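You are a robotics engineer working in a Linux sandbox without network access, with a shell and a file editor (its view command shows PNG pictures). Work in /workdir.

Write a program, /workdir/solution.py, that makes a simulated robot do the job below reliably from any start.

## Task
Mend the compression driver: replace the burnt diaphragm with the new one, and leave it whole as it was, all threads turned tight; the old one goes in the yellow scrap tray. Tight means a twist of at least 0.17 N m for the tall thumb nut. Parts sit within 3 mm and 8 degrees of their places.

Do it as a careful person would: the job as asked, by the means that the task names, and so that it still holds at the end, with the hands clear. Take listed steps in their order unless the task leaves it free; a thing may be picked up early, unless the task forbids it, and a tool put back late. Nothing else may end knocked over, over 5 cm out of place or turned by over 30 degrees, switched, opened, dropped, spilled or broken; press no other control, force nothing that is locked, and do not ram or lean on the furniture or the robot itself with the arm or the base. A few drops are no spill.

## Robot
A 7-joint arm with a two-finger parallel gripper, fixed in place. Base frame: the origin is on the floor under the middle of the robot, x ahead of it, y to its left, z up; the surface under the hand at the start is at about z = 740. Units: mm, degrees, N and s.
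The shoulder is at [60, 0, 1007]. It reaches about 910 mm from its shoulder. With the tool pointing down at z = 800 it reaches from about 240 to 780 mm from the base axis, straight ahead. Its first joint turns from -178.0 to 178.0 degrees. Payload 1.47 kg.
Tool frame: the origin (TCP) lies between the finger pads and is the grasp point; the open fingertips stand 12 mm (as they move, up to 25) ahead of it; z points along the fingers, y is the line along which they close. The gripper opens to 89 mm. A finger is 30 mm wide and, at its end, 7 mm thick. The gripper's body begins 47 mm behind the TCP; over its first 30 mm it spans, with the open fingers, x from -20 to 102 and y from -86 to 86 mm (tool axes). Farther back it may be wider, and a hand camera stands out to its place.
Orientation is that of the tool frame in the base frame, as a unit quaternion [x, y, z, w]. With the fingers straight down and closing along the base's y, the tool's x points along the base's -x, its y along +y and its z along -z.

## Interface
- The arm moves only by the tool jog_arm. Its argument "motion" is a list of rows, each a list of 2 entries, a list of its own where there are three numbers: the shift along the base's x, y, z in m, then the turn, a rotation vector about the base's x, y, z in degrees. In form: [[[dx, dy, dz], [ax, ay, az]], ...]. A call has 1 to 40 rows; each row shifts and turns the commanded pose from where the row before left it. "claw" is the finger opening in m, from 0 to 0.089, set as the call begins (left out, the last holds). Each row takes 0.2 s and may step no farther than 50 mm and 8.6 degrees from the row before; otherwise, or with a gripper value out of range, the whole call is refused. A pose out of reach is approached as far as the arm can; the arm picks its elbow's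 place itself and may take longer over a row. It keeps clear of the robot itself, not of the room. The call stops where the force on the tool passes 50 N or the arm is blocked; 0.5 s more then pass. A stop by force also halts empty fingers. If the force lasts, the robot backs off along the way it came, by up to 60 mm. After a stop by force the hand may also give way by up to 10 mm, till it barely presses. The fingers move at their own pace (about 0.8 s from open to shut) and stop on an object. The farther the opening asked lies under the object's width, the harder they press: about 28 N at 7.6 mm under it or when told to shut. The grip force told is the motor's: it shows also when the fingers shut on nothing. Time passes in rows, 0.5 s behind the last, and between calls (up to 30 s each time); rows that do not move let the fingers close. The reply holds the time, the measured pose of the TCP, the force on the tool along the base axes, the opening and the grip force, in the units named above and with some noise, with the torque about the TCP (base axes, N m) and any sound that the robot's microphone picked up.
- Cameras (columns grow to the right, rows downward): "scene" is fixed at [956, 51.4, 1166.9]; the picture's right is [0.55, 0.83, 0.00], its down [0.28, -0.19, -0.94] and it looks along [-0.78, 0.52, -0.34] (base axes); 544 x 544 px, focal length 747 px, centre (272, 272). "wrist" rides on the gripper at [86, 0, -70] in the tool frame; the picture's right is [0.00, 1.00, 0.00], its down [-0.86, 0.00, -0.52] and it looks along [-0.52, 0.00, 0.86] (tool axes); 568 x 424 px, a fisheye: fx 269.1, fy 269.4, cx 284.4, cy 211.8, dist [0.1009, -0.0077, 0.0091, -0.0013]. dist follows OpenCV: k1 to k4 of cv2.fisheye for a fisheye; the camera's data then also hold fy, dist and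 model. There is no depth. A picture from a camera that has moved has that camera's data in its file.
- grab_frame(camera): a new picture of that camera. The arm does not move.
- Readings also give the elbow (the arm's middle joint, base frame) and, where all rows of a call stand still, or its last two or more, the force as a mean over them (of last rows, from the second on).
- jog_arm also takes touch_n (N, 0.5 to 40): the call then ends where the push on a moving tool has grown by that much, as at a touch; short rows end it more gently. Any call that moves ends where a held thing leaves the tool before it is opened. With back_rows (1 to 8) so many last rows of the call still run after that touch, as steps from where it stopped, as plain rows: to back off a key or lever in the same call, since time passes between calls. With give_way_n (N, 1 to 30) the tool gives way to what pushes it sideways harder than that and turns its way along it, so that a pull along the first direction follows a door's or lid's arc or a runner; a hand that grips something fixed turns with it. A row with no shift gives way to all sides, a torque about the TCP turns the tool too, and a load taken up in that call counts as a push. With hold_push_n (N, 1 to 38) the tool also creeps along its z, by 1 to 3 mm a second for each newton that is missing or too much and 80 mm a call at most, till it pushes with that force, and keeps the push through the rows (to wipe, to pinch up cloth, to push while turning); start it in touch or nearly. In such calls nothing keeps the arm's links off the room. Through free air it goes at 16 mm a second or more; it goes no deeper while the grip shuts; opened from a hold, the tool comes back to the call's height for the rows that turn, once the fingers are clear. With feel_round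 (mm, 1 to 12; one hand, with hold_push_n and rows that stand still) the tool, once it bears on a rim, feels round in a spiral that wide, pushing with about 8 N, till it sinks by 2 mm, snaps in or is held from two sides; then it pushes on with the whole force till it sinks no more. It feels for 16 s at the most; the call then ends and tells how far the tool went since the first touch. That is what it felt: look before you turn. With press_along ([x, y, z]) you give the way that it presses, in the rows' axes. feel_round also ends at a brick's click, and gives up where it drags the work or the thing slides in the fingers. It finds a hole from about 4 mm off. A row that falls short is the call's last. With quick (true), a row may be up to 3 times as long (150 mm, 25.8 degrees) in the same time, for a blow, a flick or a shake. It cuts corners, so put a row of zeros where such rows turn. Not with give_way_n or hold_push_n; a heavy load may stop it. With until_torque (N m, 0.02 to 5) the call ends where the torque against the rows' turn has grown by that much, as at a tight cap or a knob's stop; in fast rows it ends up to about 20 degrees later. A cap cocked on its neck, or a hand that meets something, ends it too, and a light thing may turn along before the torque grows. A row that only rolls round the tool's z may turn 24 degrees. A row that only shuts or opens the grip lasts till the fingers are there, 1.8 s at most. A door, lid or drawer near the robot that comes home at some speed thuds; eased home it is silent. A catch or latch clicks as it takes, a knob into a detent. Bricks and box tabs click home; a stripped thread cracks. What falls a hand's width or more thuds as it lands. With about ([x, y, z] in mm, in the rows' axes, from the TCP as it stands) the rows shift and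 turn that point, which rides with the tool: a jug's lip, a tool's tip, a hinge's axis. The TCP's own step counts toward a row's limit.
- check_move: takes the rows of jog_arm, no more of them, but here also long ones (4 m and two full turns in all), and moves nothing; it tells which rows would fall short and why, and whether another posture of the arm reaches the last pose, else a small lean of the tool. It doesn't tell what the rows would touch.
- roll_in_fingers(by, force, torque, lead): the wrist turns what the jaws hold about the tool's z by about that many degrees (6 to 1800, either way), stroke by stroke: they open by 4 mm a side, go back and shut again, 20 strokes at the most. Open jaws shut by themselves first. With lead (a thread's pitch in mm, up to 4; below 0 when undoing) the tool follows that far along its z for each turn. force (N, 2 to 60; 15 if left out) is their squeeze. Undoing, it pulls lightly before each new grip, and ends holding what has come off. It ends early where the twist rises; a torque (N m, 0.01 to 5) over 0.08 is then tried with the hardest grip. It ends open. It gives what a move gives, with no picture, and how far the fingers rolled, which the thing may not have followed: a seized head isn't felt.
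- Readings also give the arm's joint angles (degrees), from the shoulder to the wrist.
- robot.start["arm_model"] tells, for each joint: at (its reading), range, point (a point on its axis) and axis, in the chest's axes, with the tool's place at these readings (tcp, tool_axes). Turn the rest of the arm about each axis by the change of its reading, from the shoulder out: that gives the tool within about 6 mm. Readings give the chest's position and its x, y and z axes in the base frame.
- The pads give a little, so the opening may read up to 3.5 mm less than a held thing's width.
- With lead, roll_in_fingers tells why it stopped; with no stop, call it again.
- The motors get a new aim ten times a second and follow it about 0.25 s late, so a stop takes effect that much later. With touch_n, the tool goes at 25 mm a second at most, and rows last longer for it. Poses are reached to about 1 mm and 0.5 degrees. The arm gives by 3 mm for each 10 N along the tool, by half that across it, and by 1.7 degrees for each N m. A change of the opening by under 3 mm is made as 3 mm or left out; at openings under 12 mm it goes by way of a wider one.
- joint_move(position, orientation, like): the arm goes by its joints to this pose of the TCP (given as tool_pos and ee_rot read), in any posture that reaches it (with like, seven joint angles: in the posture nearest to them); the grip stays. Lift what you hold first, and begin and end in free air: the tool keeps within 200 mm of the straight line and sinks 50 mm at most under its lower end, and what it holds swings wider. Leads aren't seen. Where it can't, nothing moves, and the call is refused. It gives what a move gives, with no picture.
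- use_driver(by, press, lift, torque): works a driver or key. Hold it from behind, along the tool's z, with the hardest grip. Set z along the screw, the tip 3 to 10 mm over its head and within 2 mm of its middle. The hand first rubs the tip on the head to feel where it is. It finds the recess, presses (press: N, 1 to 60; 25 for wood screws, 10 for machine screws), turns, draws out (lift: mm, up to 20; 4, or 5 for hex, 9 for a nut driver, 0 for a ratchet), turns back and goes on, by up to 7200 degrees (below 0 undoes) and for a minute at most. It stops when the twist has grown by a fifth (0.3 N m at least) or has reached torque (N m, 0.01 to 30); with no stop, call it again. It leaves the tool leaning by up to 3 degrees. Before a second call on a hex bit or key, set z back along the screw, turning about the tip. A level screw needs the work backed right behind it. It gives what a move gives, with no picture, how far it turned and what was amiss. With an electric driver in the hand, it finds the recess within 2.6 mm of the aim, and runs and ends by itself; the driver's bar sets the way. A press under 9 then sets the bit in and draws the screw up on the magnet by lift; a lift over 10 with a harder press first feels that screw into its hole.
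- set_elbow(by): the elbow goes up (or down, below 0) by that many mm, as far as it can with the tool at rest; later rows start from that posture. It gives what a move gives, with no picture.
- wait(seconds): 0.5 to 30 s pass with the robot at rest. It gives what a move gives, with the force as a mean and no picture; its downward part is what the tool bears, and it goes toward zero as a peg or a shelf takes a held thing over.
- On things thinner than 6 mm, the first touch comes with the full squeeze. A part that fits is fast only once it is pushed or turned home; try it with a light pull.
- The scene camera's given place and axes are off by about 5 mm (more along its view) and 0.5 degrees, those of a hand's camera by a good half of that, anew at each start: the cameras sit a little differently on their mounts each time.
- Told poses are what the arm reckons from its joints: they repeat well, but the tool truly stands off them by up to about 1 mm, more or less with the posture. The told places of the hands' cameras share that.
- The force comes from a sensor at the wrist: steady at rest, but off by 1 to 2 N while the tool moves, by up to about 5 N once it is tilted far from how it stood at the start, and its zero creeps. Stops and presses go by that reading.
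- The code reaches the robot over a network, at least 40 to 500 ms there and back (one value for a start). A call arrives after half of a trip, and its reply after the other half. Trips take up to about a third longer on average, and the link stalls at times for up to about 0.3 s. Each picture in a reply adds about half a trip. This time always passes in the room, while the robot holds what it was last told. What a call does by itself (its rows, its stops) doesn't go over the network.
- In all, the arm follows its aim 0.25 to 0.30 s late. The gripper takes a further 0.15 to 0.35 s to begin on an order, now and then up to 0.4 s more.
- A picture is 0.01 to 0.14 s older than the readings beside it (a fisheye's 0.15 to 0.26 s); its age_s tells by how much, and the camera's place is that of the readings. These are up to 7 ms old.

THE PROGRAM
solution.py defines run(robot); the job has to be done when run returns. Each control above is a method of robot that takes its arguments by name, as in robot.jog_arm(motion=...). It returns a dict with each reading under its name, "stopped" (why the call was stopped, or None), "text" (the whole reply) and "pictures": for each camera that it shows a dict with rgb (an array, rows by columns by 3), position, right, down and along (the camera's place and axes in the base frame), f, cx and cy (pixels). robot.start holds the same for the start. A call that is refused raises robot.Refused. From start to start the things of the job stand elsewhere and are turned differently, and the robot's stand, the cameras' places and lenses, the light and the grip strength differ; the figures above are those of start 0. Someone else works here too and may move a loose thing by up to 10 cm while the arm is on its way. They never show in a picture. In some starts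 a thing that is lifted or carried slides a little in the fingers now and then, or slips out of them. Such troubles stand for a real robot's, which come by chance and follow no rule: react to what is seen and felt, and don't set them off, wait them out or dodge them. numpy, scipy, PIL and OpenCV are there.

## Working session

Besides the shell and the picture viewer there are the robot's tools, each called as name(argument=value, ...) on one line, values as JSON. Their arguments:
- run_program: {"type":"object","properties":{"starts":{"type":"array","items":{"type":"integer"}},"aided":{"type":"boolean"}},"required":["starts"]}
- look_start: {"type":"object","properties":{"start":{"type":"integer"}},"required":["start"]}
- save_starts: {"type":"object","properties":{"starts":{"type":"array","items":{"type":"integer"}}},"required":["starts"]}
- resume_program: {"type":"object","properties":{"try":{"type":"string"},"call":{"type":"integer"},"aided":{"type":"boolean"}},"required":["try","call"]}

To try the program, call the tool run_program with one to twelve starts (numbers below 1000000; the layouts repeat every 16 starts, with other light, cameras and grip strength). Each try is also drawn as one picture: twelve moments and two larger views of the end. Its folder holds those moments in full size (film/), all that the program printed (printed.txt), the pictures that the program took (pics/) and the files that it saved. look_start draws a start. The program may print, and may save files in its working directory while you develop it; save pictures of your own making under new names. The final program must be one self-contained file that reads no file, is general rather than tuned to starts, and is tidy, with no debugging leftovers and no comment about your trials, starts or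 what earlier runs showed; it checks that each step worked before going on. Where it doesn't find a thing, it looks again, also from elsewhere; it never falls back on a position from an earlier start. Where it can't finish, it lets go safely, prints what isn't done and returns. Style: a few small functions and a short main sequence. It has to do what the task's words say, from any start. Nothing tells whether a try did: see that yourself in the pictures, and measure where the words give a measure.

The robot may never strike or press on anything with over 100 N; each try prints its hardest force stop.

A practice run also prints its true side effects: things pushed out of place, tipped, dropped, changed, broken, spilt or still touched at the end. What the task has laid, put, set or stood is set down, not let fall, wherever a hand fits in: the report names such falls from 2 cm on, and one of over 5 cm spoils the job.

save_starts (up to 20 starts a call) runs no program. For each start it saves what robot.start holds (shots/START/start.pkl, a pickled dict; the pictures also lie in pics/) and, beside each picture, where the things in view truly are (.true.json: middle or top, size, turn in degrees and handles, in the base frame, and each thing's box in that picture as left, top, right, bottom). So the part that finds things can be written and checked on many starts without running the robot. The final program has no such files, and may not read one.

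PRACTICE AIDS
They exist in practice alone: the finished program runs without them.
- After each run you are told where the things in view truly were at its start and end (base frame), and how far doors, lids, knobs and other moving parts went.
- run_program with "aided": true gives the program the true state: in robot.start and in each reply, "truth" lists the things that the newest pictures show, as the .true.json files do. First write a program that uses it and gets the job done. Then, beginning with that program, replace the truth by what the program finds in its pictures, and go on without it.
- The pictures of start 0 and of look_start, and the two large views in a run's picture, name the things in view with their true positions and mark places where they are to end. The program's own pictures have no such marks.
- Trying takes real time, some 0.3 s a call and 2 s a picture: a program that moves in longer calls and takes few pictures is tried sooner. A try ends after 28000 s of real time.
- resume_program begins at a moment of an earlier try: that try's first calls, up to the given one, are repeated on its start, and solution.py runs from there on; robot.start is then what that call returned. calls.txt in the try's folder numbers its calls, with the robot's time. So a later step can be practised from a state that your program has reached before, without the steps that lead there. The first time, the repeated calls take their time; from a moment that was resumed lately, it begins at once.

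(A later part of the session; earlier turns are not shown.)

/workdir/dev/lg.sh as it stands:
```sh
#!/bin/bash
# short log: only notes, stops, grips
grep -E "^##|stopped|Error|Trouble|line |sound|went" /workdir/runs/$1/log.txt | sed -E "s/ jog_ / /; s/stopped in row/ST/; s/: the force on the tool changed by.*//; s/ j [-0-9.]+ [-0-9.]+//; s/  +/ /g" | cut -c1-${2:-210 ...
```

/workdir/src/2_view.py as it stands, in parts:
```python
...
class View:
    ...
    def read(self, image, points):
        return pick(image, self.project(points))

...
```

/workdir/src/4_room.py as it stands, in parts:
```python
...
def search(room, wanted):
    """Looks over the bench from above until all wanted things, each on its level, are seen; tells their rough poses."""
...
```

View /workdir/runs/032_start5/film.png

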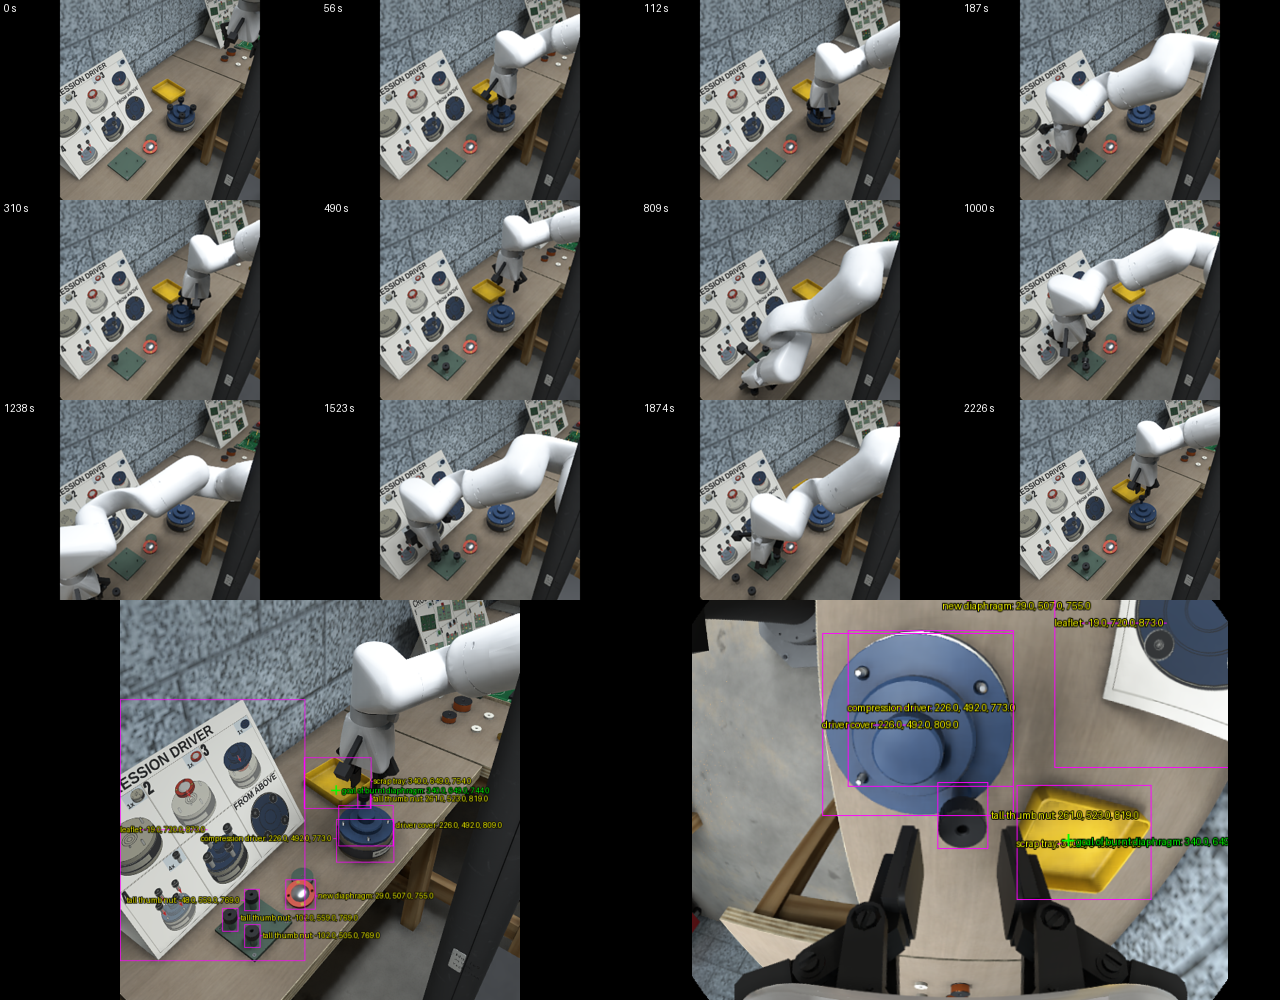

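```bash
cd /workdir && python3 - <<'E'
import re
L=open('runs/032_start5/log.txt').read().split('\n')
for l in L:
    m=re.search(r'-> \[([^]]*)\]',l)
    if m and l[0]!='#':
        p=list(map(float,m[1].split(',')))
        if p[0]<-240: print(l[:170])
E
dev/lg.sh 032_start5 190 | grep -v "## route" | sed -n '/step 20/,$p' | tail -32
```

```text
295 670.2 jog_ [-16.5, 29.2, 0.0] 0  -> [-247.3, 477.6, 839.5] -2.7 F [-1.1, -0.1, -0.5] M [0.05, -0.16, -0.01] g 70.0 0.0 j 20.8 133.8  
296 671.2 jog_ [0.0, 0.0, 0.0] 0  -> [-247.3, 477.1, 839.5] -2.7 F [-0.63, -0.29, -0.69] M [0.06, -0.1, -0.01] g 70.0 0.0 j 20.9 133.8  
343 750.7 jog_ [-90.9, 32.6, 26.8] -4  -> [-242.4, 578.0, 840.5] -25.7 F [-1.0, 0.0, -0.8] M [0.03, -0.13, -0.01] g 69.5 0.0 j -13.6 137.6  
344 751.8 jog_ [0.0, 0.0, 0.0] 0  -> [-242.5, 578.2, 840.0] -25.7 F [-0.6, -0.09, -0.89] M [0.04, -0.08, 0.0] g 69.5 0.0 j -13.5 137.5  
366 798.5 jog_ [-34.3, -4.6, -3.3] 2  -> [-250.7, 552.2, 839.9] 4.0 F [-0.7, -0.1, -1.0] M [0.02, -0.11, 0.0] g 70.0 0.1 j -16.7 108.3  
367 799.5 jog_ [0.0, 0.0, 0.0] 0  -> [-250.2, 552.2, 839.6] 4.0 F [-0.78, -0.32, -0.9] M [0.07, -0.1, -0.01] g 70.0 0.1 j -16.7 108.2  
584 1138.2 jog_ [-203.5, -47.9, -13.9] 5  -> [-252.7, 511.2, 809.8] -4.7 F [-1.2, -0.1, -1.0] M [0.03, -0.19, 0.01] g 24.9 28.0 j -18.8 117.5  
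585 1139.3 jog_ [0.0, 0.0, 0.0] 0  -> [-252.3, 511.2, 809.9] -4.7 F [-1.19, -0.05, -0.98] M [0.02, -0.19, 0.01] g 24.9 27.9 j -18.8 117.5  
587 1140.9 jog_ [-0.6, -0.3, -10.4] 0 {'touch_n': 3} -> [-252.8, 511.5, 798.9] -4.7 F [-1.3, -0.1, -1.1] M [0.04, -0.2, 0.0] g 24.9 27.8 j -18.4 117.3  
588 1142.0 jog_ [0.0, 0.0, 0.0] 0  -> [-252.9, 511.4, 799.0] -4.7 F [-1.22, -0.04, -1.07] M [0.03, -0.18, 0.0] g 24.9 28.1 j -18.4 117.3  
589 1143.2 jog_ [0.5, -0.0, 0.0] 0  -> [-252.9, 511.4, 799.0] -4.7 F [-1.23, -0.02, -1.05] M [0.02, -0.2, 0.01] g 24.9 28.1 j -18.4 117.3  
590 1144.4 jog_ [0.5, -0.0, 0.0] 0  -> [-251.6, 511.1, 798.8] -4.7 F [-1.23, -0.05, -1.02] M [0.04, -0.21, 0.0] g 24.9 28.2 j -18.4 117.2  
591 1146.0 jog_ [0.0, 0.0, -10.0] 0 {'touch_n': 3.0} -> [-251.5, 511.3, 794.8] -4.7 F [-1.0, -0.3, -0.2] M [0.04, -0.2, 0.0] g 24.9 28.1 j -18.2 117.2 stopped in row 5: t
592 1148.1 jog_ [0.0, 0.0, 0.0] 0 {'claw': 0.0358} -> [-251.6, 511.3, 794.8] -4.7 F [-1.21, -0.15, -0.56] M [0.06, -0.19, 0.0] g 35.6 0.0 j -18.2 117.2  
593 1149.3 jog_ [-0.0, -0.0, 26.0] 0  -> [-251.8, 510.9, 820.6] -4.7 F [-1.0, -0.2, -0.7] M [0.05, -0.15, 0.0] g 35.6 0.0 j -18.6 117.9  
595 1152.3 jog_ [-24.5, -4.7, 0.4] 15 {'claw': 0.07} -> [-276.5, 506.2, 820.8] 11.1 F [-1.2, 0.1, -0.9] M [0.01, -0.17, 0.01] g 69.5 0.1 j -14.7 106.1  
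596 1153.3 jog_ [0.0, 0.0, 0.0] 0  -> [-276.4, 506.1, 820.8] 11.0 F [-1.08, 0.2, -0.9] M [0.0, -0.17, 0.0] g 69.5 0.1 j -14.7 106.1  
611 1188.0 jog_ [-237.7, -81.2, 22.6] 4  -> [-357.3, 458.5, 839.9] -2.4 F [1.0, 0.3, -1.8] M [0.0, -0.07, 0.0] g 69.5 0.2 j 3.8 136.3  
612 1189.0 jog_ [0.0, 0.0, 0.0] 0  -> [-357.4, 458.4, 840.1] -2.4 F [0.92, 0.48, -2.38] M [0.02, -0.13, -0.01] g 69.5 0.0 j 3.8 136.3  
623 1213.0 jog_ [-218.4, -96.6, 0.2] 64  -> [-289.1, 442.0, 802.8] 119.3 F [-1.5, 0.2, -1.4] M [0.08, -0.15, -0.12] g 24.4 27.6 j 38.0 103.1  
624 1214.0 jog_ [0.0, 0.0, 0.0] 0  -> [-288.9, 442.1, 802.9] 119.2 F [-1.49, 0.13, -1.13] M [0.08, -0.13, -0.11] g 24.4 28.1 j 38.0 103.1  
626 1215.7 jog_ [0.0, 0.0, -10.0] 0 {'touch_n': 3} -> [-289.2, 441.9, 793.7] 119.2 F [-1.5, -0.1, -1.5] M [0.14, -0.15, -0.12] g 24.4 27.9 j 38.6 106.2  
627 1216.7 jog_ [0.0, 0.0, 0.0] 0  -> [-289.1, 441.8, 793.7] 119.2 F [-1.61, 0.07, -1.49] M [0.12, -0.15, -0.12] g 24.4 28.0 j 38.5 106.2  
628 1217.9 jog_ [-0.4, 0.5, 0.0] 0  -> [-289.7, 442.5, 793.5] 119.2 F [-1.53, -0.1, -1.41] M [0.13, -0.16, -0.14] g 24.4 27.5 j 38.5 106.0  
629 1219.6 jog_ [0.0, 0.0, -10.0] 0 {'touch_n': 3.0} -> [-289.5, 442.5, 787.7] 119.2 F [-1.6, 0.2, -0.7] M [0.08, -0.18, -0.13] g 24.4 27.6 j 38.7 106.9 stopped in row 5:
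630 1221.8 jog_ [0.0, 0.0, 0.0] 0 {'claw': 0.0358} -> [-289.5, 442.5, 787.7] 119.2 F [-1.73, 0.37, -1.01] M [0.08, -0.17, -0.13] g 35.6 0.2 j 38.7 106.9  
631 1223.2 jog_ [8.1, -13.7, 20.5] 0  -> [-281.3, 428.2, 807.6] 119.2 F [-1.8, 0.4, -1.2] M [0.08, -0.17, -0.13] g 35.6 0.0 j 40.0 106.7  
633 1228.4 jog_ [-39.9, 20.2, 13.7] -95 {'claw': 0.07} -> [-321.7, 449.2, 822.4] 17.6 F [-1.4, 0.2, -1.0] M [0.0, -0.22, -0.01] g 70.4 0.1 j 41.3 131.8  
634 1229.6 set_ [0.0, 0.0, 0.0] 0 {'by': 300} -> [-321.6, 449.4, 821.5] 17.7 F [-1.4, 0.3, -0.8] M [0.0, -0.21, -0.01] g 70.4 0.1 j 22.8 122.9  ['out of reach, approached
635 1230.7 jog_ [0.0, 0.0, 0.0] 0  -> [-321.5, 449.2, 821.5] 17.7 F [-1.4, 0.32, -0.8] M [-0.01, -0.2, -0.01] g 70.4 0.1 j 22.8 122.9  
638 1238.5 jog_ [47.6, 45.9, 10.0] 220  -> [-273.4, 494.8, 832.1] -121.8 F [-1.3, -0.3, -1.0] M [0.07, -0.21, -0.01] g 70.4 0.1 j 60.1 -86.8  
639 1239.9 set_ [0.0, 0.0, 0.0] 0 {'by': 300} -> [-273.4, 494.7, 832.0] -122.1 F [-1.5, 0.1, -1.3] M [0.03, -0.23, -0.01] g 70.4 0.1 j 31.0 -100.4  ['out of reach, approa
640 1240.9 jog_ [0.0, 0.0, 0.0] 0  -> [-273.5, 494.5, 831.7] -122.1 F [-1.5, 0.08, -1.17] M [0.03, -0.24, -0.01] g 70.4 0.1 j 31.1 -100.4  
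642 1243.0 set_ [0.0, 0.0, 0.0] 0 {'by': 300} -> [-273.2, 494.6, 831.7] -122.1 F [-1.7, 0.3, -1.1] M [-0.01, -0.25, 0.0] g 70.4 0.0 j 20.2 -105.3  ['out of reach, approac
644 1248.2 jog_ [-25.0, -37.8, -12.7] -105 {'claw': 0.0358} -> [-299.2, 456.5, 819.1] 133.0 F [-1.3, 0.5, -1.1] M [-0.05, -0.2, -0.01] g 35.6 0.1 j 13.8 1.2  
645 1249.2 jog_ [0.0, 0.0, 0.0] 0  -> [-299.1, 456.6, 819.0] 133.0 F [-1.59, 0.35, -0.63] M [-0.03, -0.24, 0.0] g 35.6 0.0 j 13.7 1.3  
646 1250.5 jog_ [-0.2, 0.7, 0.0] 0  -> [-299.6, 457.5, 819.2] 133.0 F [-1.63, 0.27, -0.81] M [0.01, -0.25, 0.0] g 35.6 0.0 j 13.7 1.3  
647 1252.9 jog_ [0.0, 0.0, -24.0] 0 {'touch_n': 4} -> [-299.5, 457.2, 795.0] 133.0 F [-1.8, 0.5, -0.8] M [-0.03, -0.27, -0.01] g 35.6 0.1 j 13.4 1.8  
648 1254.9 jog_ [0.0, 0.0, 0.0] 0 {'claw': 0.0128} -> [-299.5, 457.3, 795.2] 133.0 F [-1.73, 0.51, -0.7] M [-0.02, -0.27, -0.01] g 24.9 27.9 j 13.5 1.9  
649 1257.0 jog_ [0.0, 0.0, 20.0] 0  -> [-298.9, 457.4, 815.4] 133.0 F [-1.6, 0.2, -1.4] M [0.01, -0.26, -0.02] g 24.9 28.0 j 14.1 1.5  
741 1414.8 jog_ [-130.4, 0.6, -18.2] 13  -> [-276.5, 506.8, 821.1] 11.0 F [-1.6, -0.1, -1.1] M [0.05, -0.25, 0.0] g 70.4 0.0 j -1.5 112.0  
742 1415.9 jog_ [0.0, 0.0, 0.0] 0  -> [-276.1, 507.0, 821.3] 11.0 F [-1.65, -0.11, -1.14] M [0.06, -0.26, 0.0] g 70.4 0.2 j -1.5 112.0  
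750 1432.0 jog_ [-26.5, -36.3, -11.3] -105 {'claw': 0.0358} -> [-251.7, 512.2, 818.8] 126.3 F [-1.4, -0.3, -1.0] M [0.09, -0.21, -0.01] g 35.6 0.0 j -2.5 -6.3  
751 1433.0 jog_ [0.0, 0.0, 0.0] 0  -> [-251.7, 512.5, 819.1] 126.3 F [-1.59, -0.19, -1.09] M [0.08, -0.23, -0.01] g 35.6 0.0 j -2.5 -6.4  
752 1434.3 jog_ [0.2, -0.4, 0.0] 0  -> [-251.7, 512.5, 819.1] 126.3 F [-1.59, -0.19, -1.1] M [0.07, -0.23, 0.0] g 35.6 0.0 j -2.5 -6.4  
753 1435.5 jog_ [0.2, -0.4, 0.0] 0  -> [-251.0, 511.7, 819.3] 126.3 F [-1.62, -0.04, -1.32] M [0.06, -0.23, 0.0] g 35.6 0.0 j -2.5 -6.4  
754 1438.0 jog_ [-0.0, 0.0, -24.0] 0 {'touch_n': 4} -> [-251.5, 511.5, 794.4] 126.3 F [-1.6, 0.0, -1.0] M [0.06, -0.24, 0.0] g 35.6 0.0 j -4.0 -7.2  
755 1440.2 jog_ [0.0, 0.0, 0.0] 0 {'claw': 0.0128} -> [-251.6, 511.5, 794.7] 126.3 F [-1.63, -0.07, -0.83] M [0.07, -0.25, 0.0] g 24.9 28.0 j -4.0 -7.2  
756 1442.2 jog_ [0.0, 0.0, 20.0] 0  -> [-251.8, 511.5, 815.0] 126.3 F [-1.7, -0.1, -1.7] M [0.06, -0.24, -0.02] g 24.9 28.2 j -3.8 -7.0  
880 1656.6 jog_ [-12.0, -81.3, 8.5] 3  -> [-252.1, 474.3, 839.6] 7.6 F [-1.4, 0.0, -0.9] M [0.04, -0.19, 0.0] g 69.5 0.2 j 11.7 120.5  
881 1657.6 jog_ [0.0, 0.0, 0.0] 0  -> [-252.0, 474.6, 839.4] 7.6 F [-1.37, -0.01, -0.91] M [0.05, -0.2, 0.0] g 69.5 0.0 j 11.7 120.5  
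927 1744.9 jog_ [-187.7, -45.4, 30.1] -3  -> [-318.0, 527.5, 839.9] -8.4 F [-1.2, 0.1, -1.0] M [0.03, -0.18, 0.01] g 70.4 0.0 j -20.8 125.5  
928 1745.9 jog_ [0.0, 0.0, 0.0] 0  -> [-318.3, 527.4, 840.0] -8.4 F [-1.57, -0.17, -0.64] M [0.05, -0.23, 0.01] g 70.4 0.2 j -20.7 125.4  
937 1763.4 jog_ [-176.3, -51.1, -12.2] 7  -> [-271.5, 509.8, 785.9] 40.1 F [-1.7, -0.5, -0.7] M [0.09, -0.19, 0.06] g 24.0 27.7 j 20.3 65.3  
938 1764.4 jog_ [0.0, 0.0, 0.0] 0  -> [-271.8, 509.6, 786.1] 40.1 F [-1.47, -0.37, -0.92] M [0.05, -0.13, 0.05] g 24.0 27.4 j 20.2 65.4  
940 1766.0 jog_ [0.0, 0.0, -10.0] 0 {'touch_n': 3} -> [-271.9, 509.7, 775.9] 40.1 F [-1.4, -0.3, -0.9] M [0.06, -0.14, 0.07] g 24.0 27.7 j 20.1 65.1  
941 1767.0 jog_ [0.0, 0.0, 0.0] 0  -> [-271.8, 509.4, 776.0] 40.1 F [-1.28, -0.41, -0.83] M [0.06, -0.14, 0.06] g 24.0 28.0 j 20.1 65.1  
942 1768.2 jog_ [0.7, 0.2, 0.0] 0  -> [-270.9, 510.2, 775.9] 40.1 F [-1.35, -0.35, -0.77] M [0.07, -0.15, 0.06] g 24.0 27.6 j 20.1 65.0  
943 1770.0 jog_ [0.0, 0.0, -10.0] 0 {'touch_n': 3.0} -> [-271.0, 509.9, 769.4] 40.1 F [-1.1, -0.7, -0.4] M [0.07, -0.12, 0.05] g 24.0 27.8 j 20.1 64.8 stopped in row 5: t
944 1772.1 jog_ [0.0, 0.0, 0.0] 0 {'claw': 0.0358} -> [-271.0, 509.9, 769.4] 40.1 F [-1.25, -0.44, -0.69] M [0.05, -0.11, 0.05] g 35.2 0.0 j 20.1 64.8  
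945 1773.3 jog_ [9.6, 8.1, 22.8] 0  -> [-261.2, 517.0, 792.2] 40.1 F [-1.2, -0.8, -1.0] M [0.07, -0.11, 0.04] g 35.2 0.0 j 20.1 64.9  
947 1776.7 jog_ [-49.3, -28.2, 6.3] -24 {'claw': 0.07} -> [-309.4, 490.8, 798.6] 15.1 F [-1.2, 0.0, -0.8] M [0.06, -0.2, 0.0] g 70.4 0.1 j 3.5 113.7  
948 1777.7 jog_ [0.0, 0.0, 0.0] 0  -> [-310.7, 489.7, 798.6] 15.1 F [-1.52, -0.47, -0.55] M [0.11, -0.21, 0.01] g 70.4 0.1 j 3.6 113.8  
951 1785.3 jog_ [50.1, 43.2, 10.0] 220  -> [-258.9, 534.5, 808.2] -124.7 F [-1.0, -0.3, -0.6] M [0.08, -0.14, 0.0] g 70.4 0.1 j 43.5 -93.9  
952 1786.6 set_ [0.0, 0.0, 0.0] 0 {'by': 300} -> [-259.4, 534.1, 808.2] -124.8 F [-1.6, -0.3, -0.6] M [0.07, -0.23, 0.02] g 70.4 0.1 j 14.6 -107.4  ['out of reach, approa
953 1787.6 jog_ [0.0, 0.0, 0.0] 0  -> [-259.4, 533.9, 807.8] -124.8 F [-1.38, -0.22, -0.88] M [0.07, -0.19, 0.01] g 70.4 0.0 j 14.7 -107.3  
960 1803.5 jog_ [-75.2, -86.0, -46.0] -10 {'claw': 0.0358} -> [-299.6, 493.1, 810.6] -140.0 F [7.1, 2.0, 21.5] M [-1.38, 1.91, 0.23] g 35.2 0.0 j 5.1 -57.1  
961 1804.5 jog_ [0.0, 0.0, 0.0] 0  -> [-299.8, 493.2, 810.1] -140.0 F [7.17, 1.43, 21.39] M [-1.36, 1.88, 0.3] g 35.2 0.0 j 5.2 -57.3  
962 1805.8 jog_ [-0.1, -5.3, 0.0] 0  -> [-298.7, 490.8, 810.5] -141.1 F [5.52, 7.32, 20.24] M [-1.35, 1.89, -0.17] g 35.2 0.0 j 5.1 -56.3  
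963 1807.0 jog_ [-0.9, -3.6, 0.0] 0  -> [-306.0, 481.7, 810.0] -140.6 F [0.4, 3.17, 19.73] M [-1.26, 1.69, -0.28] g 35.2 0.0 j 5.6 -55.8  
964 1808.1 jog_ [11.3, 9.7, -18.8] 0 {'touch_n': 4} -> [-306.4, 481.8, 809.5] -140.5 F [-0.4, 0.4, -1.0] M [0.05, -0.13, -0.04] g 35.2 0.1 j 6.0 -55.9 stopped in row 2: t
965 1808.9 jog_ [6.4, 3.8, -15.8] 0  -> [-308.5, 484.2, 804.4] -139.9 F [-3.0, -5.8, 13.6] M [-0.87, 1.1, 0.38] g 35.2 0.0 j 6.8 -56.7  
967 1816.2 jog_ [0.0, 0.0, -0.0] -141 {'claw': 0.0303} -> [-299.7, 486.0, 794.0] 39.4 F [-1.6, 0.0, -0.3] M [0.04, -0.2, -0.07] g 30.4 0.0 j 5.9 128.0  ['the wrist leant 
968 1817.2 jog_ [0.0, 0.0, 0.0] 0  -> [-299.6, 485.9, 793.9] 39.5 F [-1.39, -0.27, -0.88] M [0.12, -0.2, -0.04] g 30.4 0.0 j 6.0 127.9  
969 1819.4 jog_ [11.3, 9.7, -18.8] 0 {'touch_n': 4} -> [-288.6, 495.6, 774.3] 39.5 F [-1.9, -0.2, -0.6] M [0.09, -0.25, -0.08] g 30.4 0.1 j 5.3 128.6  
970 1821.5 jog_ [0.0, 0.0, 0.0] 0 {'claw': 0.0128} -> [-288.5, 495.8, 774.2] 39.4 F [-1.61, -0.26, -0.58] M [0.12, -0.22, -0.06] g 24.0 28.2 j 5.3 128.6  
971 1823.5 jog_ [0.0, 0.0, 20.0] 0  -> [-288.9, 496.2, 794.9] 39.5 F [-1.5, -0.1, -1.1] M [0.09, -0.23, -0.08] g 24.0 28.2 j 5.6 127.2  
973 1831.2 jog_ [41.6, 33.8, 8.4] -16  -> [-246.5, 530.0, 803.4] 18.0 F [-1.0, -0.8, -1.1] M [0.12, -0.09, -0.01] g 24.0 28.0 j 37.2 87.2  
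974 1832.3 jog_ [0.0, 0.0, 0.0] 0  -> [-246.8, 529.5, 803.6] 18.0 F [-1.3, -0.44, -1.04] M [0.07, -0.1, 0.03] g 24.0 27.6 j 37.2 87.2  
976 1833.9 jog_ [0.0, 0.0, -10.0] 0 {'touch_n': 3} -> [-246.8, 529.8, 792.9] 18.0 F [-1.6, -0.3, -0.8] M [0.08, -0.16, 0.05] g 24.0 27.7 j 36.7 86.9  
977 1834.9 jog_ [0.0, 0.0, 0.0] 0  -> [-246.8, 529.9, 793.2] 18.0 F [-1.57, -0.43, -0.87] M [0.09, -0.15, 0.05] g 24.0 27.9 j 36.8 86.9  
978 1836.2 jog_ [-0.2, -0.5, 0.0] 0  -> [-247.4, 529.3, 793.1] 18.0 F [-1.45, -0.21, -1.02] M [0.04, -0.13, 0.05] g 24.0 28.1 j 36.8 86.9  
979 1837.7 jog_ [0.0, 0.0, -10.0] 0 {'touch_n': 3.0} -> [-247.7, 529.5, 788.6] 18.0 F [-1.6, -0.2, -0.5] M [0.06, -0.13, 0.03] g 24.0 27.7 j 36.6 86.7 stopped in row 5: t
980 1839.7 jog_ [0.0, 0.0, 0.0] 0 {'claw': 0.0358} -> [-247.6, 529.5, 788.6] 18.0 F [-1.47, -0.28, -0.66] M [0.06, -0.14, 0.03] g 35.6 0.1 j 36.6 86.7  
983 1844.6 jog_ [-53.0, -16.0, 11.2] -8 {'claw': 0.07} -> [-286.6, 518.6, 821.7] 10.4 F [-1.3, -0.3, -0.7] M [0.07, -0.2, 0.01] g 70.4 0.1 j 19.0 124.4  
984 1845.6 jog_ [0.0, 0.0, 0.0] 0  -> [-286.6, 518.4, 821.6] 10.4 F [-1.3, -0.28, -0.65] M [0.09, -0.17, 0.02] g 70.4 0.1 j 19.1 124.4  
992 1862.4 jog_ [-25.0, -38.0, -11.0] -105 {'claw': 0.0358} -> [-260.8, 521.8, 819.9] 125.6 F [-1.2, -0.2, -0.7] M [0.07, -0.17, 0.01] g 35.6 0.0 j 3.5 -0.8  
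993 1863.5 jog_ [0.0, 0.0, 0.0] 0  -> [-260.8, 522.1, 819.8] 125.6 F [-1.37, -0.36, -0.76] M [0.1, -0.2, 0.0] g 35.6 0.1 j 3.5 -0.9  
994 1865.7 jog_ [0.0, 0.0, -24.0] 0 {'touch_n': 4} -> [-260.8, 522.2, 795.2] 125.6 F [-1.6, -0.6, -0.8] M [0.14, -0.23, -0.01] g 35.6 0.2 j 3.6 -0.5  
995 1867.7 jog_ [0.0, 0.0, 0.0] 0 {'claw': 0.0128} -> [-260.9, 522.2, 795.3] 125.6 F [-1.63, -0.62, -0.41] M [0.13, -0.23, -0.02] g 24.9 28.3 j 3.6 -0.5  
996 1869.8 jog_ [0.0, 0.0, 20.0] 0  -> [-261.2, 521.1, 815.8] 125.6 F [-1.5, -0.7, -1.2] M [0.16, -0.22, -0.01] g 24.9 28.0 j 4.0 -0.5  
## locate nut 2 last [-104.49 507.45 748.75] fit [-102.52 505.28 748.25 -0. 0. -35.85] 0.8
## ===== step 21 nut 1 parking_pin 1903.3
## locate nut 1 last [-192.81 559.42 740.2 ] fit [-192.69 559.4 740.11 0. -0. 10.28] 0.82
## grab nut 1 [-192.69 559.4 795.11 0. -0. 119.31] 1.35
## hold nut 1 [ 0.83 -0.15 -54.39 -0.08 -0.31 -108.95] -> [ 0.99 -0.03 -53.77 -0.05 -0.17 -108.95] 0.77
## square [ 0.95 0.01 -53.72 0. -0. -108.94] 0.77
1039 1943.4 [0.0, 0.0, -22.0] 0 {'touch_n': 3.0} -> [-102.2, 558.8, 802.4] 109.0 F [-1.6, -0.2, -0.1] M [0.07, -0.24, 0.01] g 24.4 27.7 ST 10
## approach nut 1 [-0.02 -0.26 0.28]
## locate nut 1 last [-102.32 559.42 748.68] fit [-102.32 559.17 748.02 -0. 0. 0.02] 0.76
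## ===== step 22 nut 4 parking_pin 1962.2
## locate nut 4 last [-192.15 482.16 740.14] fit [-192.31 482.02 740.06 0. -0. 84.81] 0.78
## grab nut 4 [-192.31 482.02 795.06 0. -0. 122.63] 1.34
## hold nut 4 [ 0.13 -0.01 -54.34 -0.1 -0.05 -37.96] -> [ 0.4 -0.06 -53.25 0.16 0.14 -37.96] 0.83
## square [ 0.57 -0.13 -53.14 0. 0. -37.96] 0.82
1072 2001.8 [0.0, 0.0, -22.0] 0 {'touch_n': 3.0} -> [-47.7, 559.3, 802.4] 102.9 F [-1.4, -0.2, -0.7] M [0.07, -0.19, 0.01] g 24.9 28.1 ST 10
## approach nut 4 [-0.21 -0.21 0.86]
## locate nut 4 last [-47.92 559.78 749.26] fit [-47.98 559.26 747.92 -0. 0. 64.96] 0.75
## ===== step 23 nut 3 wrong_stud 2020.2
## follow [ 0.08 0.12 -0.05 0. 0. -0.14] 0.74
## locate nut 3 last [-47.53 504.82 748.39] fit [-47.51 504.4 748.3 -0. 0. 59.91] 0.79
## grab nut 3 [-47.51 504.4 803.3 -0. 0. -7.97] 1.35
## hold nut 3 [ 0.15 -0.16 -54.5 0.35 -0.09 68.06] -> [ 0.2 -0.35 -54.84 0.84 0.03 68.06] 0.91
## square [ 0.21 -0.8 -54.81 0. -0. 68.06] 0.9
1114 2074.4 [0.0, 0.0, -14.0] 0 {'touch_n': 3.0} -> [256.4, 524.5, 860.8] -146.8 F [-1.2, -0.4, -0.5] M [0.12, -0.19, 0.0] g 24.9 27.7 ST 5
1115 2086.3 [0.0, 0.0, 0.0] 0 {'hold_push_n': 6, 'feel_round': 4, 'press_along': [0, 0, -1]} -> [250.9, 520.2, 857.1] -146.8 F [-1.28, -1.11, 4.57] M [0.12, -0.21, 0.02] g 24.9 28.0 ST 4: it
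## approach nut 3 [-5.78 -3.83 -0.91]
## start -0.91 [250.9 519.8 856.9] [ 1.16 -1.82 5.62]
1137 2169.7 [0.0, 0.0, 0.0] -288 {'until_torque': 0.12, 'claw': 0.0128} -> [260.4, 523.3, 853.6] -12.5 F [-2.5, 0.0, -0.4] M [0.09, -0.17, -0.04] g 24.9 27.9 ST 14: the torque grew by the am
## on nut 3 2242.02 1 axis [260.6 522.95 853.22] goal [256.06 524.58 798.2 0. 0. 0. ]
## locate nut 3 last [256.06 524.58 798.2 ] fit [260.79 523.7 797.98 -0. 0. 0. ] 0.74
## follow [ 9.78 -2.11 -0.22 0. -0. 4.94] 0.75
## tight nut 0 0.01 [0. 0. 0.11 0.13 0.15 0.19 0.22 0.26 0.28]
```

```bash
cd /workdir && dev/lg.sh 032_start2 170 | grep -v "## route" | sed -n '/step 14/,$p' | head -70; grep -c check runs/032_start2/log.txt; grep check runs/032_start2/log.txt | sed -n '1,3p;500,502p' | cut -c1-260
```

```text
## ===== step 14 nut 1 parking_pin 800.7
## locate nut 1 last [-44.03 413.87 801.31] fit [-42.56 413.44 803.66 0. -0. 115.42] 0.13
## locate nut 1 last [-44.03 413.87 801.31] fit [-71.6 396.15 748.51 0. 0. 115.42] 0.73
## grab nut 1 [-71.6 396.15 803.51 0. 0. 193.38] 0.04
350 860.6 [-0.0, 0.0, -24.0] 0 {'touch_n': 4} -> [-72.1, 396.6, 815.8] -166.4 F [0.3, 0.5, 1.1] M [-0.04, -0.02, -0.01] g 30.4 0.6 ST 6
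## grab nut 1 [-71.6 396.15 803.51 0. 0. 238.38] -0.52
358 873.0 [-0.0, 0.0, -24.0] 0 {'touch_n': 4} -> [-72.2, 396.8, 815.4] -121.4 F [0.1, 0.2, 0.8] M [-0.04, -0.03, 0.0] g 30.4 0.1 ST 6
## grab nut 1 [-71.6 396.15 803.51 0. 0. 168.38] -0.79
367 887.4 [-0.0, 0.0, -24.0] 0 {'touch_n': 4} -> [-72.2, 397.0, 815.8] 168.7 F [-0.3, 0.8, 1.4] M [-0.05, -0.05, 0.0] g 30.4 0.0 ST 7
## locate nut 1 last [-71.6 396.15 748.51] fit [-71.08 395.39 748.4 0. 0. 115.42] 0.63
## grab nut 1 [-71.08 395.39 803.4 0. 0. 13.34] 0.09
409 932.1 [-0.0, 0.0, -24.0] 0 {'touch_n': 4} -> [-70.9, 395.8, 813.6] 13.6 F [0.0, 0.5, 0.5] M [-0.08, -0.04, -0.01] g 30.4 0.0 ST 7
## grab nut 1 [-71.08 395.39 803.4 0. 0. 58.34] -0.45
418 946.0 [-0.0, 0.0, -24.0] 0 {'touch_n': 4} -> [-71.6, 395.5, 814.4] 58.6 F [-0.1, 0.2, 1.0] M [-0.06, -0.04, -0.01] g 30.4 0.2 ST 7
## grab nut 1 [-71.08 395.39 803.4 0. 0. -11.66] -0.92
426 959.3 [-0.0, 0.0, -24.0] 0 {'touch_n': 4} -> [-71.7, 396.0, 814.5] -11.3 F [-0.4, 0.5, 1.5] M [-0.02, -0.01, 0.01] g 30.4 0.2 ST 7
## locate nut 1 last [-71.08 395.39 748.4 ] fit [-71.44 395.34 747.17 0. 0. 115.42] 0.73
## grab nut 1 [-71.44 395.34 802.17 0. 0. 193.39] 0.03
445 989.9 [-0.0, 0.0, -24.0] 0 {'touch_n': 4} -> [-71.7, 396.0, 813.9] -166.3 F [0.3, 0.2, 1.7] M [-0.02, 0.01, -0.02] g 30.4 0.0 ST 7
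## grab nut 1 [-71.44 395.34 802.17 0. 0. 58.39] -0.44
453 1005.1 [-0.0, 0.0, -24.0] 0 {'touch_n': 4} -> [-71.4, 395.6, 814.3] 58.6 F [0.0, -0.1, 1.2] M [-0.05, -0.05, -0.03] g 30.4 0.3 ST 7
## grab nut 1 [-71.44 395.34 802.17 0. 0. 168.39] -0.84
460 1018.0 [-0.0, 0.0, -24.0] 0 {'touch_n': 4} -> [-70.8, 395.6, 814.3] 168.6 F [-0.7, 0.4, 1.4] M [-0.02, -0.06, 0.0] g 30.4 0.0 ST 7
## locate nut 1 last [-71.44 395.34 747.17] fit [-71.42 395.28 747.46 -0. 0. 115.42] 0.75
## grab nut 1 [-71.42 395.28 802.46 -0. 0. 13.39] 0.03
479 1050.3 [-0.0, -0.0, -24.0] 0 {'touch_n': 4} -> [-71.5, 396.1, 814.0] 13.4 F [-0.1, 0.1, 1.1] M [0.01, -0.07, 0.0] g 30.4 0.1 ST 7
## grab nut 1 [-71.42 395.28 802.46 -0. 0. 58.39] -0.41
487 1062.6 [-0.0, -0.0, -24.0] 0 {'touch_n': 4} -> [-71.2, 395.6, 813.9] 58.6 F [-0.4, 0.0, 0.9] M [-0.04, -0.1, -0.01] g 30.4 0.2 ST 6
## grab nut 1 [-71.42 395.28 802.46 -0. 0. -11.61] -0.87
494 1073.9 [-0.0, -0.0, -24.0] 0 {'touch_n': 4} -> [-71.4, 395.2, 814.1] -11.3 F [-0.2, 0.3, 0.6] M [0.0, -0.04, 0.01] g 30.4 0.1 ST 6
## locate nut 1 last [-71.42 395.28 747.46] fit [-71.43 395.05 747.17 0. 0. 115.42] 0.69
## grab nut 1 [-71.43 395.05 802.17 0. 0. 193.4 ] 0.02
515 1107.5 [-0.0, 0.0, -24.0] 0 {'touch_n': 4} -> [-71.9, 395.6, 813.9] -166.4 F [-0.3, 0.3, 0.4] M [-0.03, -0.08, -0.01] g 30.4 0.0 ST 7
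## grab nut 1 [-71.43 395.05 802.17 0. 0. 58.4 ] -0.41
522 1121.3 [-0.0, 0.0, -24.0] 0 {'touch_n': 4} -> [-70.8, 394.9, 814.1] 58.8 F [0.0, 0.0, 0.4] M [0.01, -0.07, -0.01] g 30.4 0.2 ST 6
## grab nut 1 [-71.43 395.05 802.17 0. 0. 168.4 ] -0.85
530 1135.8 [-0.0, 0.0, -24.0] 0 {'touch_n': 4} -> [-71.1, 396.0, 814.2] 168.6 F [-0.3, 0.1, 0.8] M [0.03, -0.05, 0.0] g 30.4 0.1 ST 7
## locate nut 1 last [-71.43 395.05 747.17] fit [-71.45 395.04 747.44 -0. 0. 115.42] 0.77
## grab nut 1 [-71.45 395.04 802.44 -0. 0. 13.4 ] 0.01
550 1170.1 [-0.0, -0.0, -24.0] 0 {'touch_n': 4} -> [-71.1, 395.3, 814.1] 13.6 F [0.2, 0.2, 1.2] M [0.02, -0.02, -0.03] g 30.4 0.4 ST 7
## grab nut 1 [-71.45 395.04 802.44 -0. 0. 58.4 ] -0.38
557 1180.7 [-0.0, -0.0, -24.0] 0 {'touch_n': 4} -> [-71.2, 394.9, 814.0] 58.6 F [0.1, 0.1, 0.6] M [-0.06, -0.05, -0.01] g 30.4 0.1 ST 6
## grab nut 1 [-71.45 395.04 802.44 -0. 0. -11.6 ] -0.88
564 1192.5 [-0.0, -0.0, -24.0] 0 {'touch_n': 4} -> [-71.0, 395.1, 814.1] -11.2 F [-0.2, 0.2, 0.9] M [0.02, 0.01, 0.01] g 30.4 0.2 ST 7
## locate nut 1 last [-71.45 395.04 747.44] fit [-71.38 395.19 747.39 -0. 0. 115.42] 0.7
## grab nut 1 [-71.38 395.19 802.39 -0. 0. 193.39] 0.03
584 1225.7 [-0.0, -0.0, -24.0] 0 {'touch_n': 4} -> [-71.3, 395.4, 814.1] -166.6 F [0.5, 0.0, 0.9] M [0.01, -0.02, -0.01] g 30.4 0.1 ST 7
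## grab nut 1 [-71.38 395.19 802.39 -0. 0. 58.39] -0.43
593 1242.3 [-0.0, -0.0, -24.0] 0 {'touch_n': 4} -> [-71.8, 395.5, 813.9] 58.6 F [-0.1, -0.5, 0.8] M [0.01, -0.05, -0.01] g 30.4 0.6 ST 6
## grab nut 1 [-71.38 395.19 802.39 -0. 0. 168.39] -0.85
600 1255.2 [-0.0, -0.0, -24.0] 0 {'touch_n': 4} -> [-70.4, 395.5, 814.3] 168.6 F [-0.2, 0.2, 0.5] M [-0.02, -0.04, 0.0] g 30.4 0.1 ST 6
## locate nut 1 last [-71.38 395.19 747.39] fit [-71.58 395.16 747.48 -0. 0. 115.42] 0.74
## grab nut 1 [-71.58 395.16 802.48 -0. 0. 13.42] -0.0
621 1290.3 [-0.0, -0.0, -24.0] 0 {'touch_n': 4} -> [-71.9, 395.9, 814.0] 13.7 F [0.3, 0.2, 1.3] M [0.01, 0.0, -0.01] g 30.4 0.0 ST 6
## grab nut 1 [-71.58 395.16 802.48 -0. 0. 58.42] -0.38
629 1302.7 [-0.0, -0.0, -24.0] 0 {'touch_n': 4} -> [-71.6, 395.1, 814.2] 58.6 F [0.1, -0.3, 1.0] M [-0.01, 0.0, 0.0] g 30.4 0.1 ST 6
## grab nut 1 [-71.58 395.16 802.48 -0. 0. -11.58] -0.85
636 1314.2 [-0.0, -0.0, -24.0] 0 {'touch_n': 4} -> [-70.9, 395.2, 814.2] -11.1 F [-0.3, 0.0, 0.9] M [0.04, -0.06, 0.0] g 30.4 0.1 ST 6
## locate nut 1 last [-71.58 395.16 747.48] fit [-71.27 395.22 747.12 -0. 0. 115.42] 0.74
## grab nut 1 [-71.27 395.22 802.12 -0. 0. 193.37] 0.05
656 1346.1 [-0.0, -0.0, -24.0] 0 {'touch_n': 4} -> [-71.1, 395.9, 813.8] -166.6 F [0.2, 0.1, 1.1] M [0.01, 0.02, 0.0] g 30.4 0.1 ST 7
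## grab nut 1 [-71.27 395.22 802.12 -0. 0. 58.37] -0.44
664 1361.2 [-0.0, -0.0, -24.0] 0 {'touch_n': 4} -> [-71.2, 395.0, 814.0] 58.8 F [-0.1, -0.5, 0.6] M [0.04, -0.03, 0.0] g 30.4 0.1 ST 6
## grab nut 1 [-71.27 395.22 802.12 -0. 0. 168.37] -0.87
671 1374.1 [-0.0, -0.0, -24.0] 0 {'touch_n': 4} -> [-71.1, 394.9, 813.9] 168.5 F [-0.2, -0.1, 0.6] M [0.0, -0.05, 0.01] g 30.4 0.1 ST 6
## locate nut 1 last [-71.27 395.22 747.12] fit [-71.35 395.23 747.24 -0. -0. 115.42] 0.81
## grab nut 1 [-71.35 395.23 802.24 -0. -0. 13.38] 0.04
692 1408.9 [0.0, -0.0, -24.0] 0 {'touch_n': 4} -> [-72.0, 395.8, 814.0] 13.4 F [0.2, -0.2, 0.3] M [0.01, 0.0, 0.0] g 30.4 0.1 ST 7
## grab nut 1 [-71.35 395.23 802.24 -0. -0. 58.38] -0.41
701 1422.8 [0.0, -0.0, -24.0] 0 {'touch_n': 4} -> [-71.1, 395.8, 814.1] 58.6 F [0.0, -0.2, 0.3] M [0.01, -0.01, 0.0] g 30.4 0.2 ST 7
16053
376 check 32 would fall short: row 27, 28, 29, 30, 31 (row 27: the arm would meet the robot's body; short by 1.0 mm and 4.0 degrees; another posture of the arm reaches the last pose)
377 check 35 would fall short: row 3, 4 (row 3: the arm would meet the robot's body; short by 9.0 mm and 0.0 degrees; another posture of the arm reaches the last pose)
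378 check 32 would fall short: row 27, 28, 29, 30, 31 (row 27: the arm would meet the robot's body; short by 2.0 mm and 7.0 degrees; another posture of the arm reaches the last pose)
1383 check 16 would fall short: row 1, 2, 3, 4, 5, 6, 7, 8, 11, 12, 13, 14, 15 (row 1: the arm would meet the robot's body; short by 18.0 mm and 0.0 degrees; another posture of the arm reaches the last pose)
1384 check 14 would fall short: row 1, 2, 5, 6, 7, 8, 9, 10, 11, 12, 13 (row 1: the arm would meet the robot's body; short by 22.0 mm and 0.0 degrees; another posture of the arm reaches the last pose)
1385 check 15 would fall short: row 1, 2, 3, 4, 5, 6, 8, 9, 10, 11, 12, 13, 14 (row 1: the arm would meet the robot's body; short by 32.0 mm and 0.0 degrees; another posture of the arm reaches the last pose)
```

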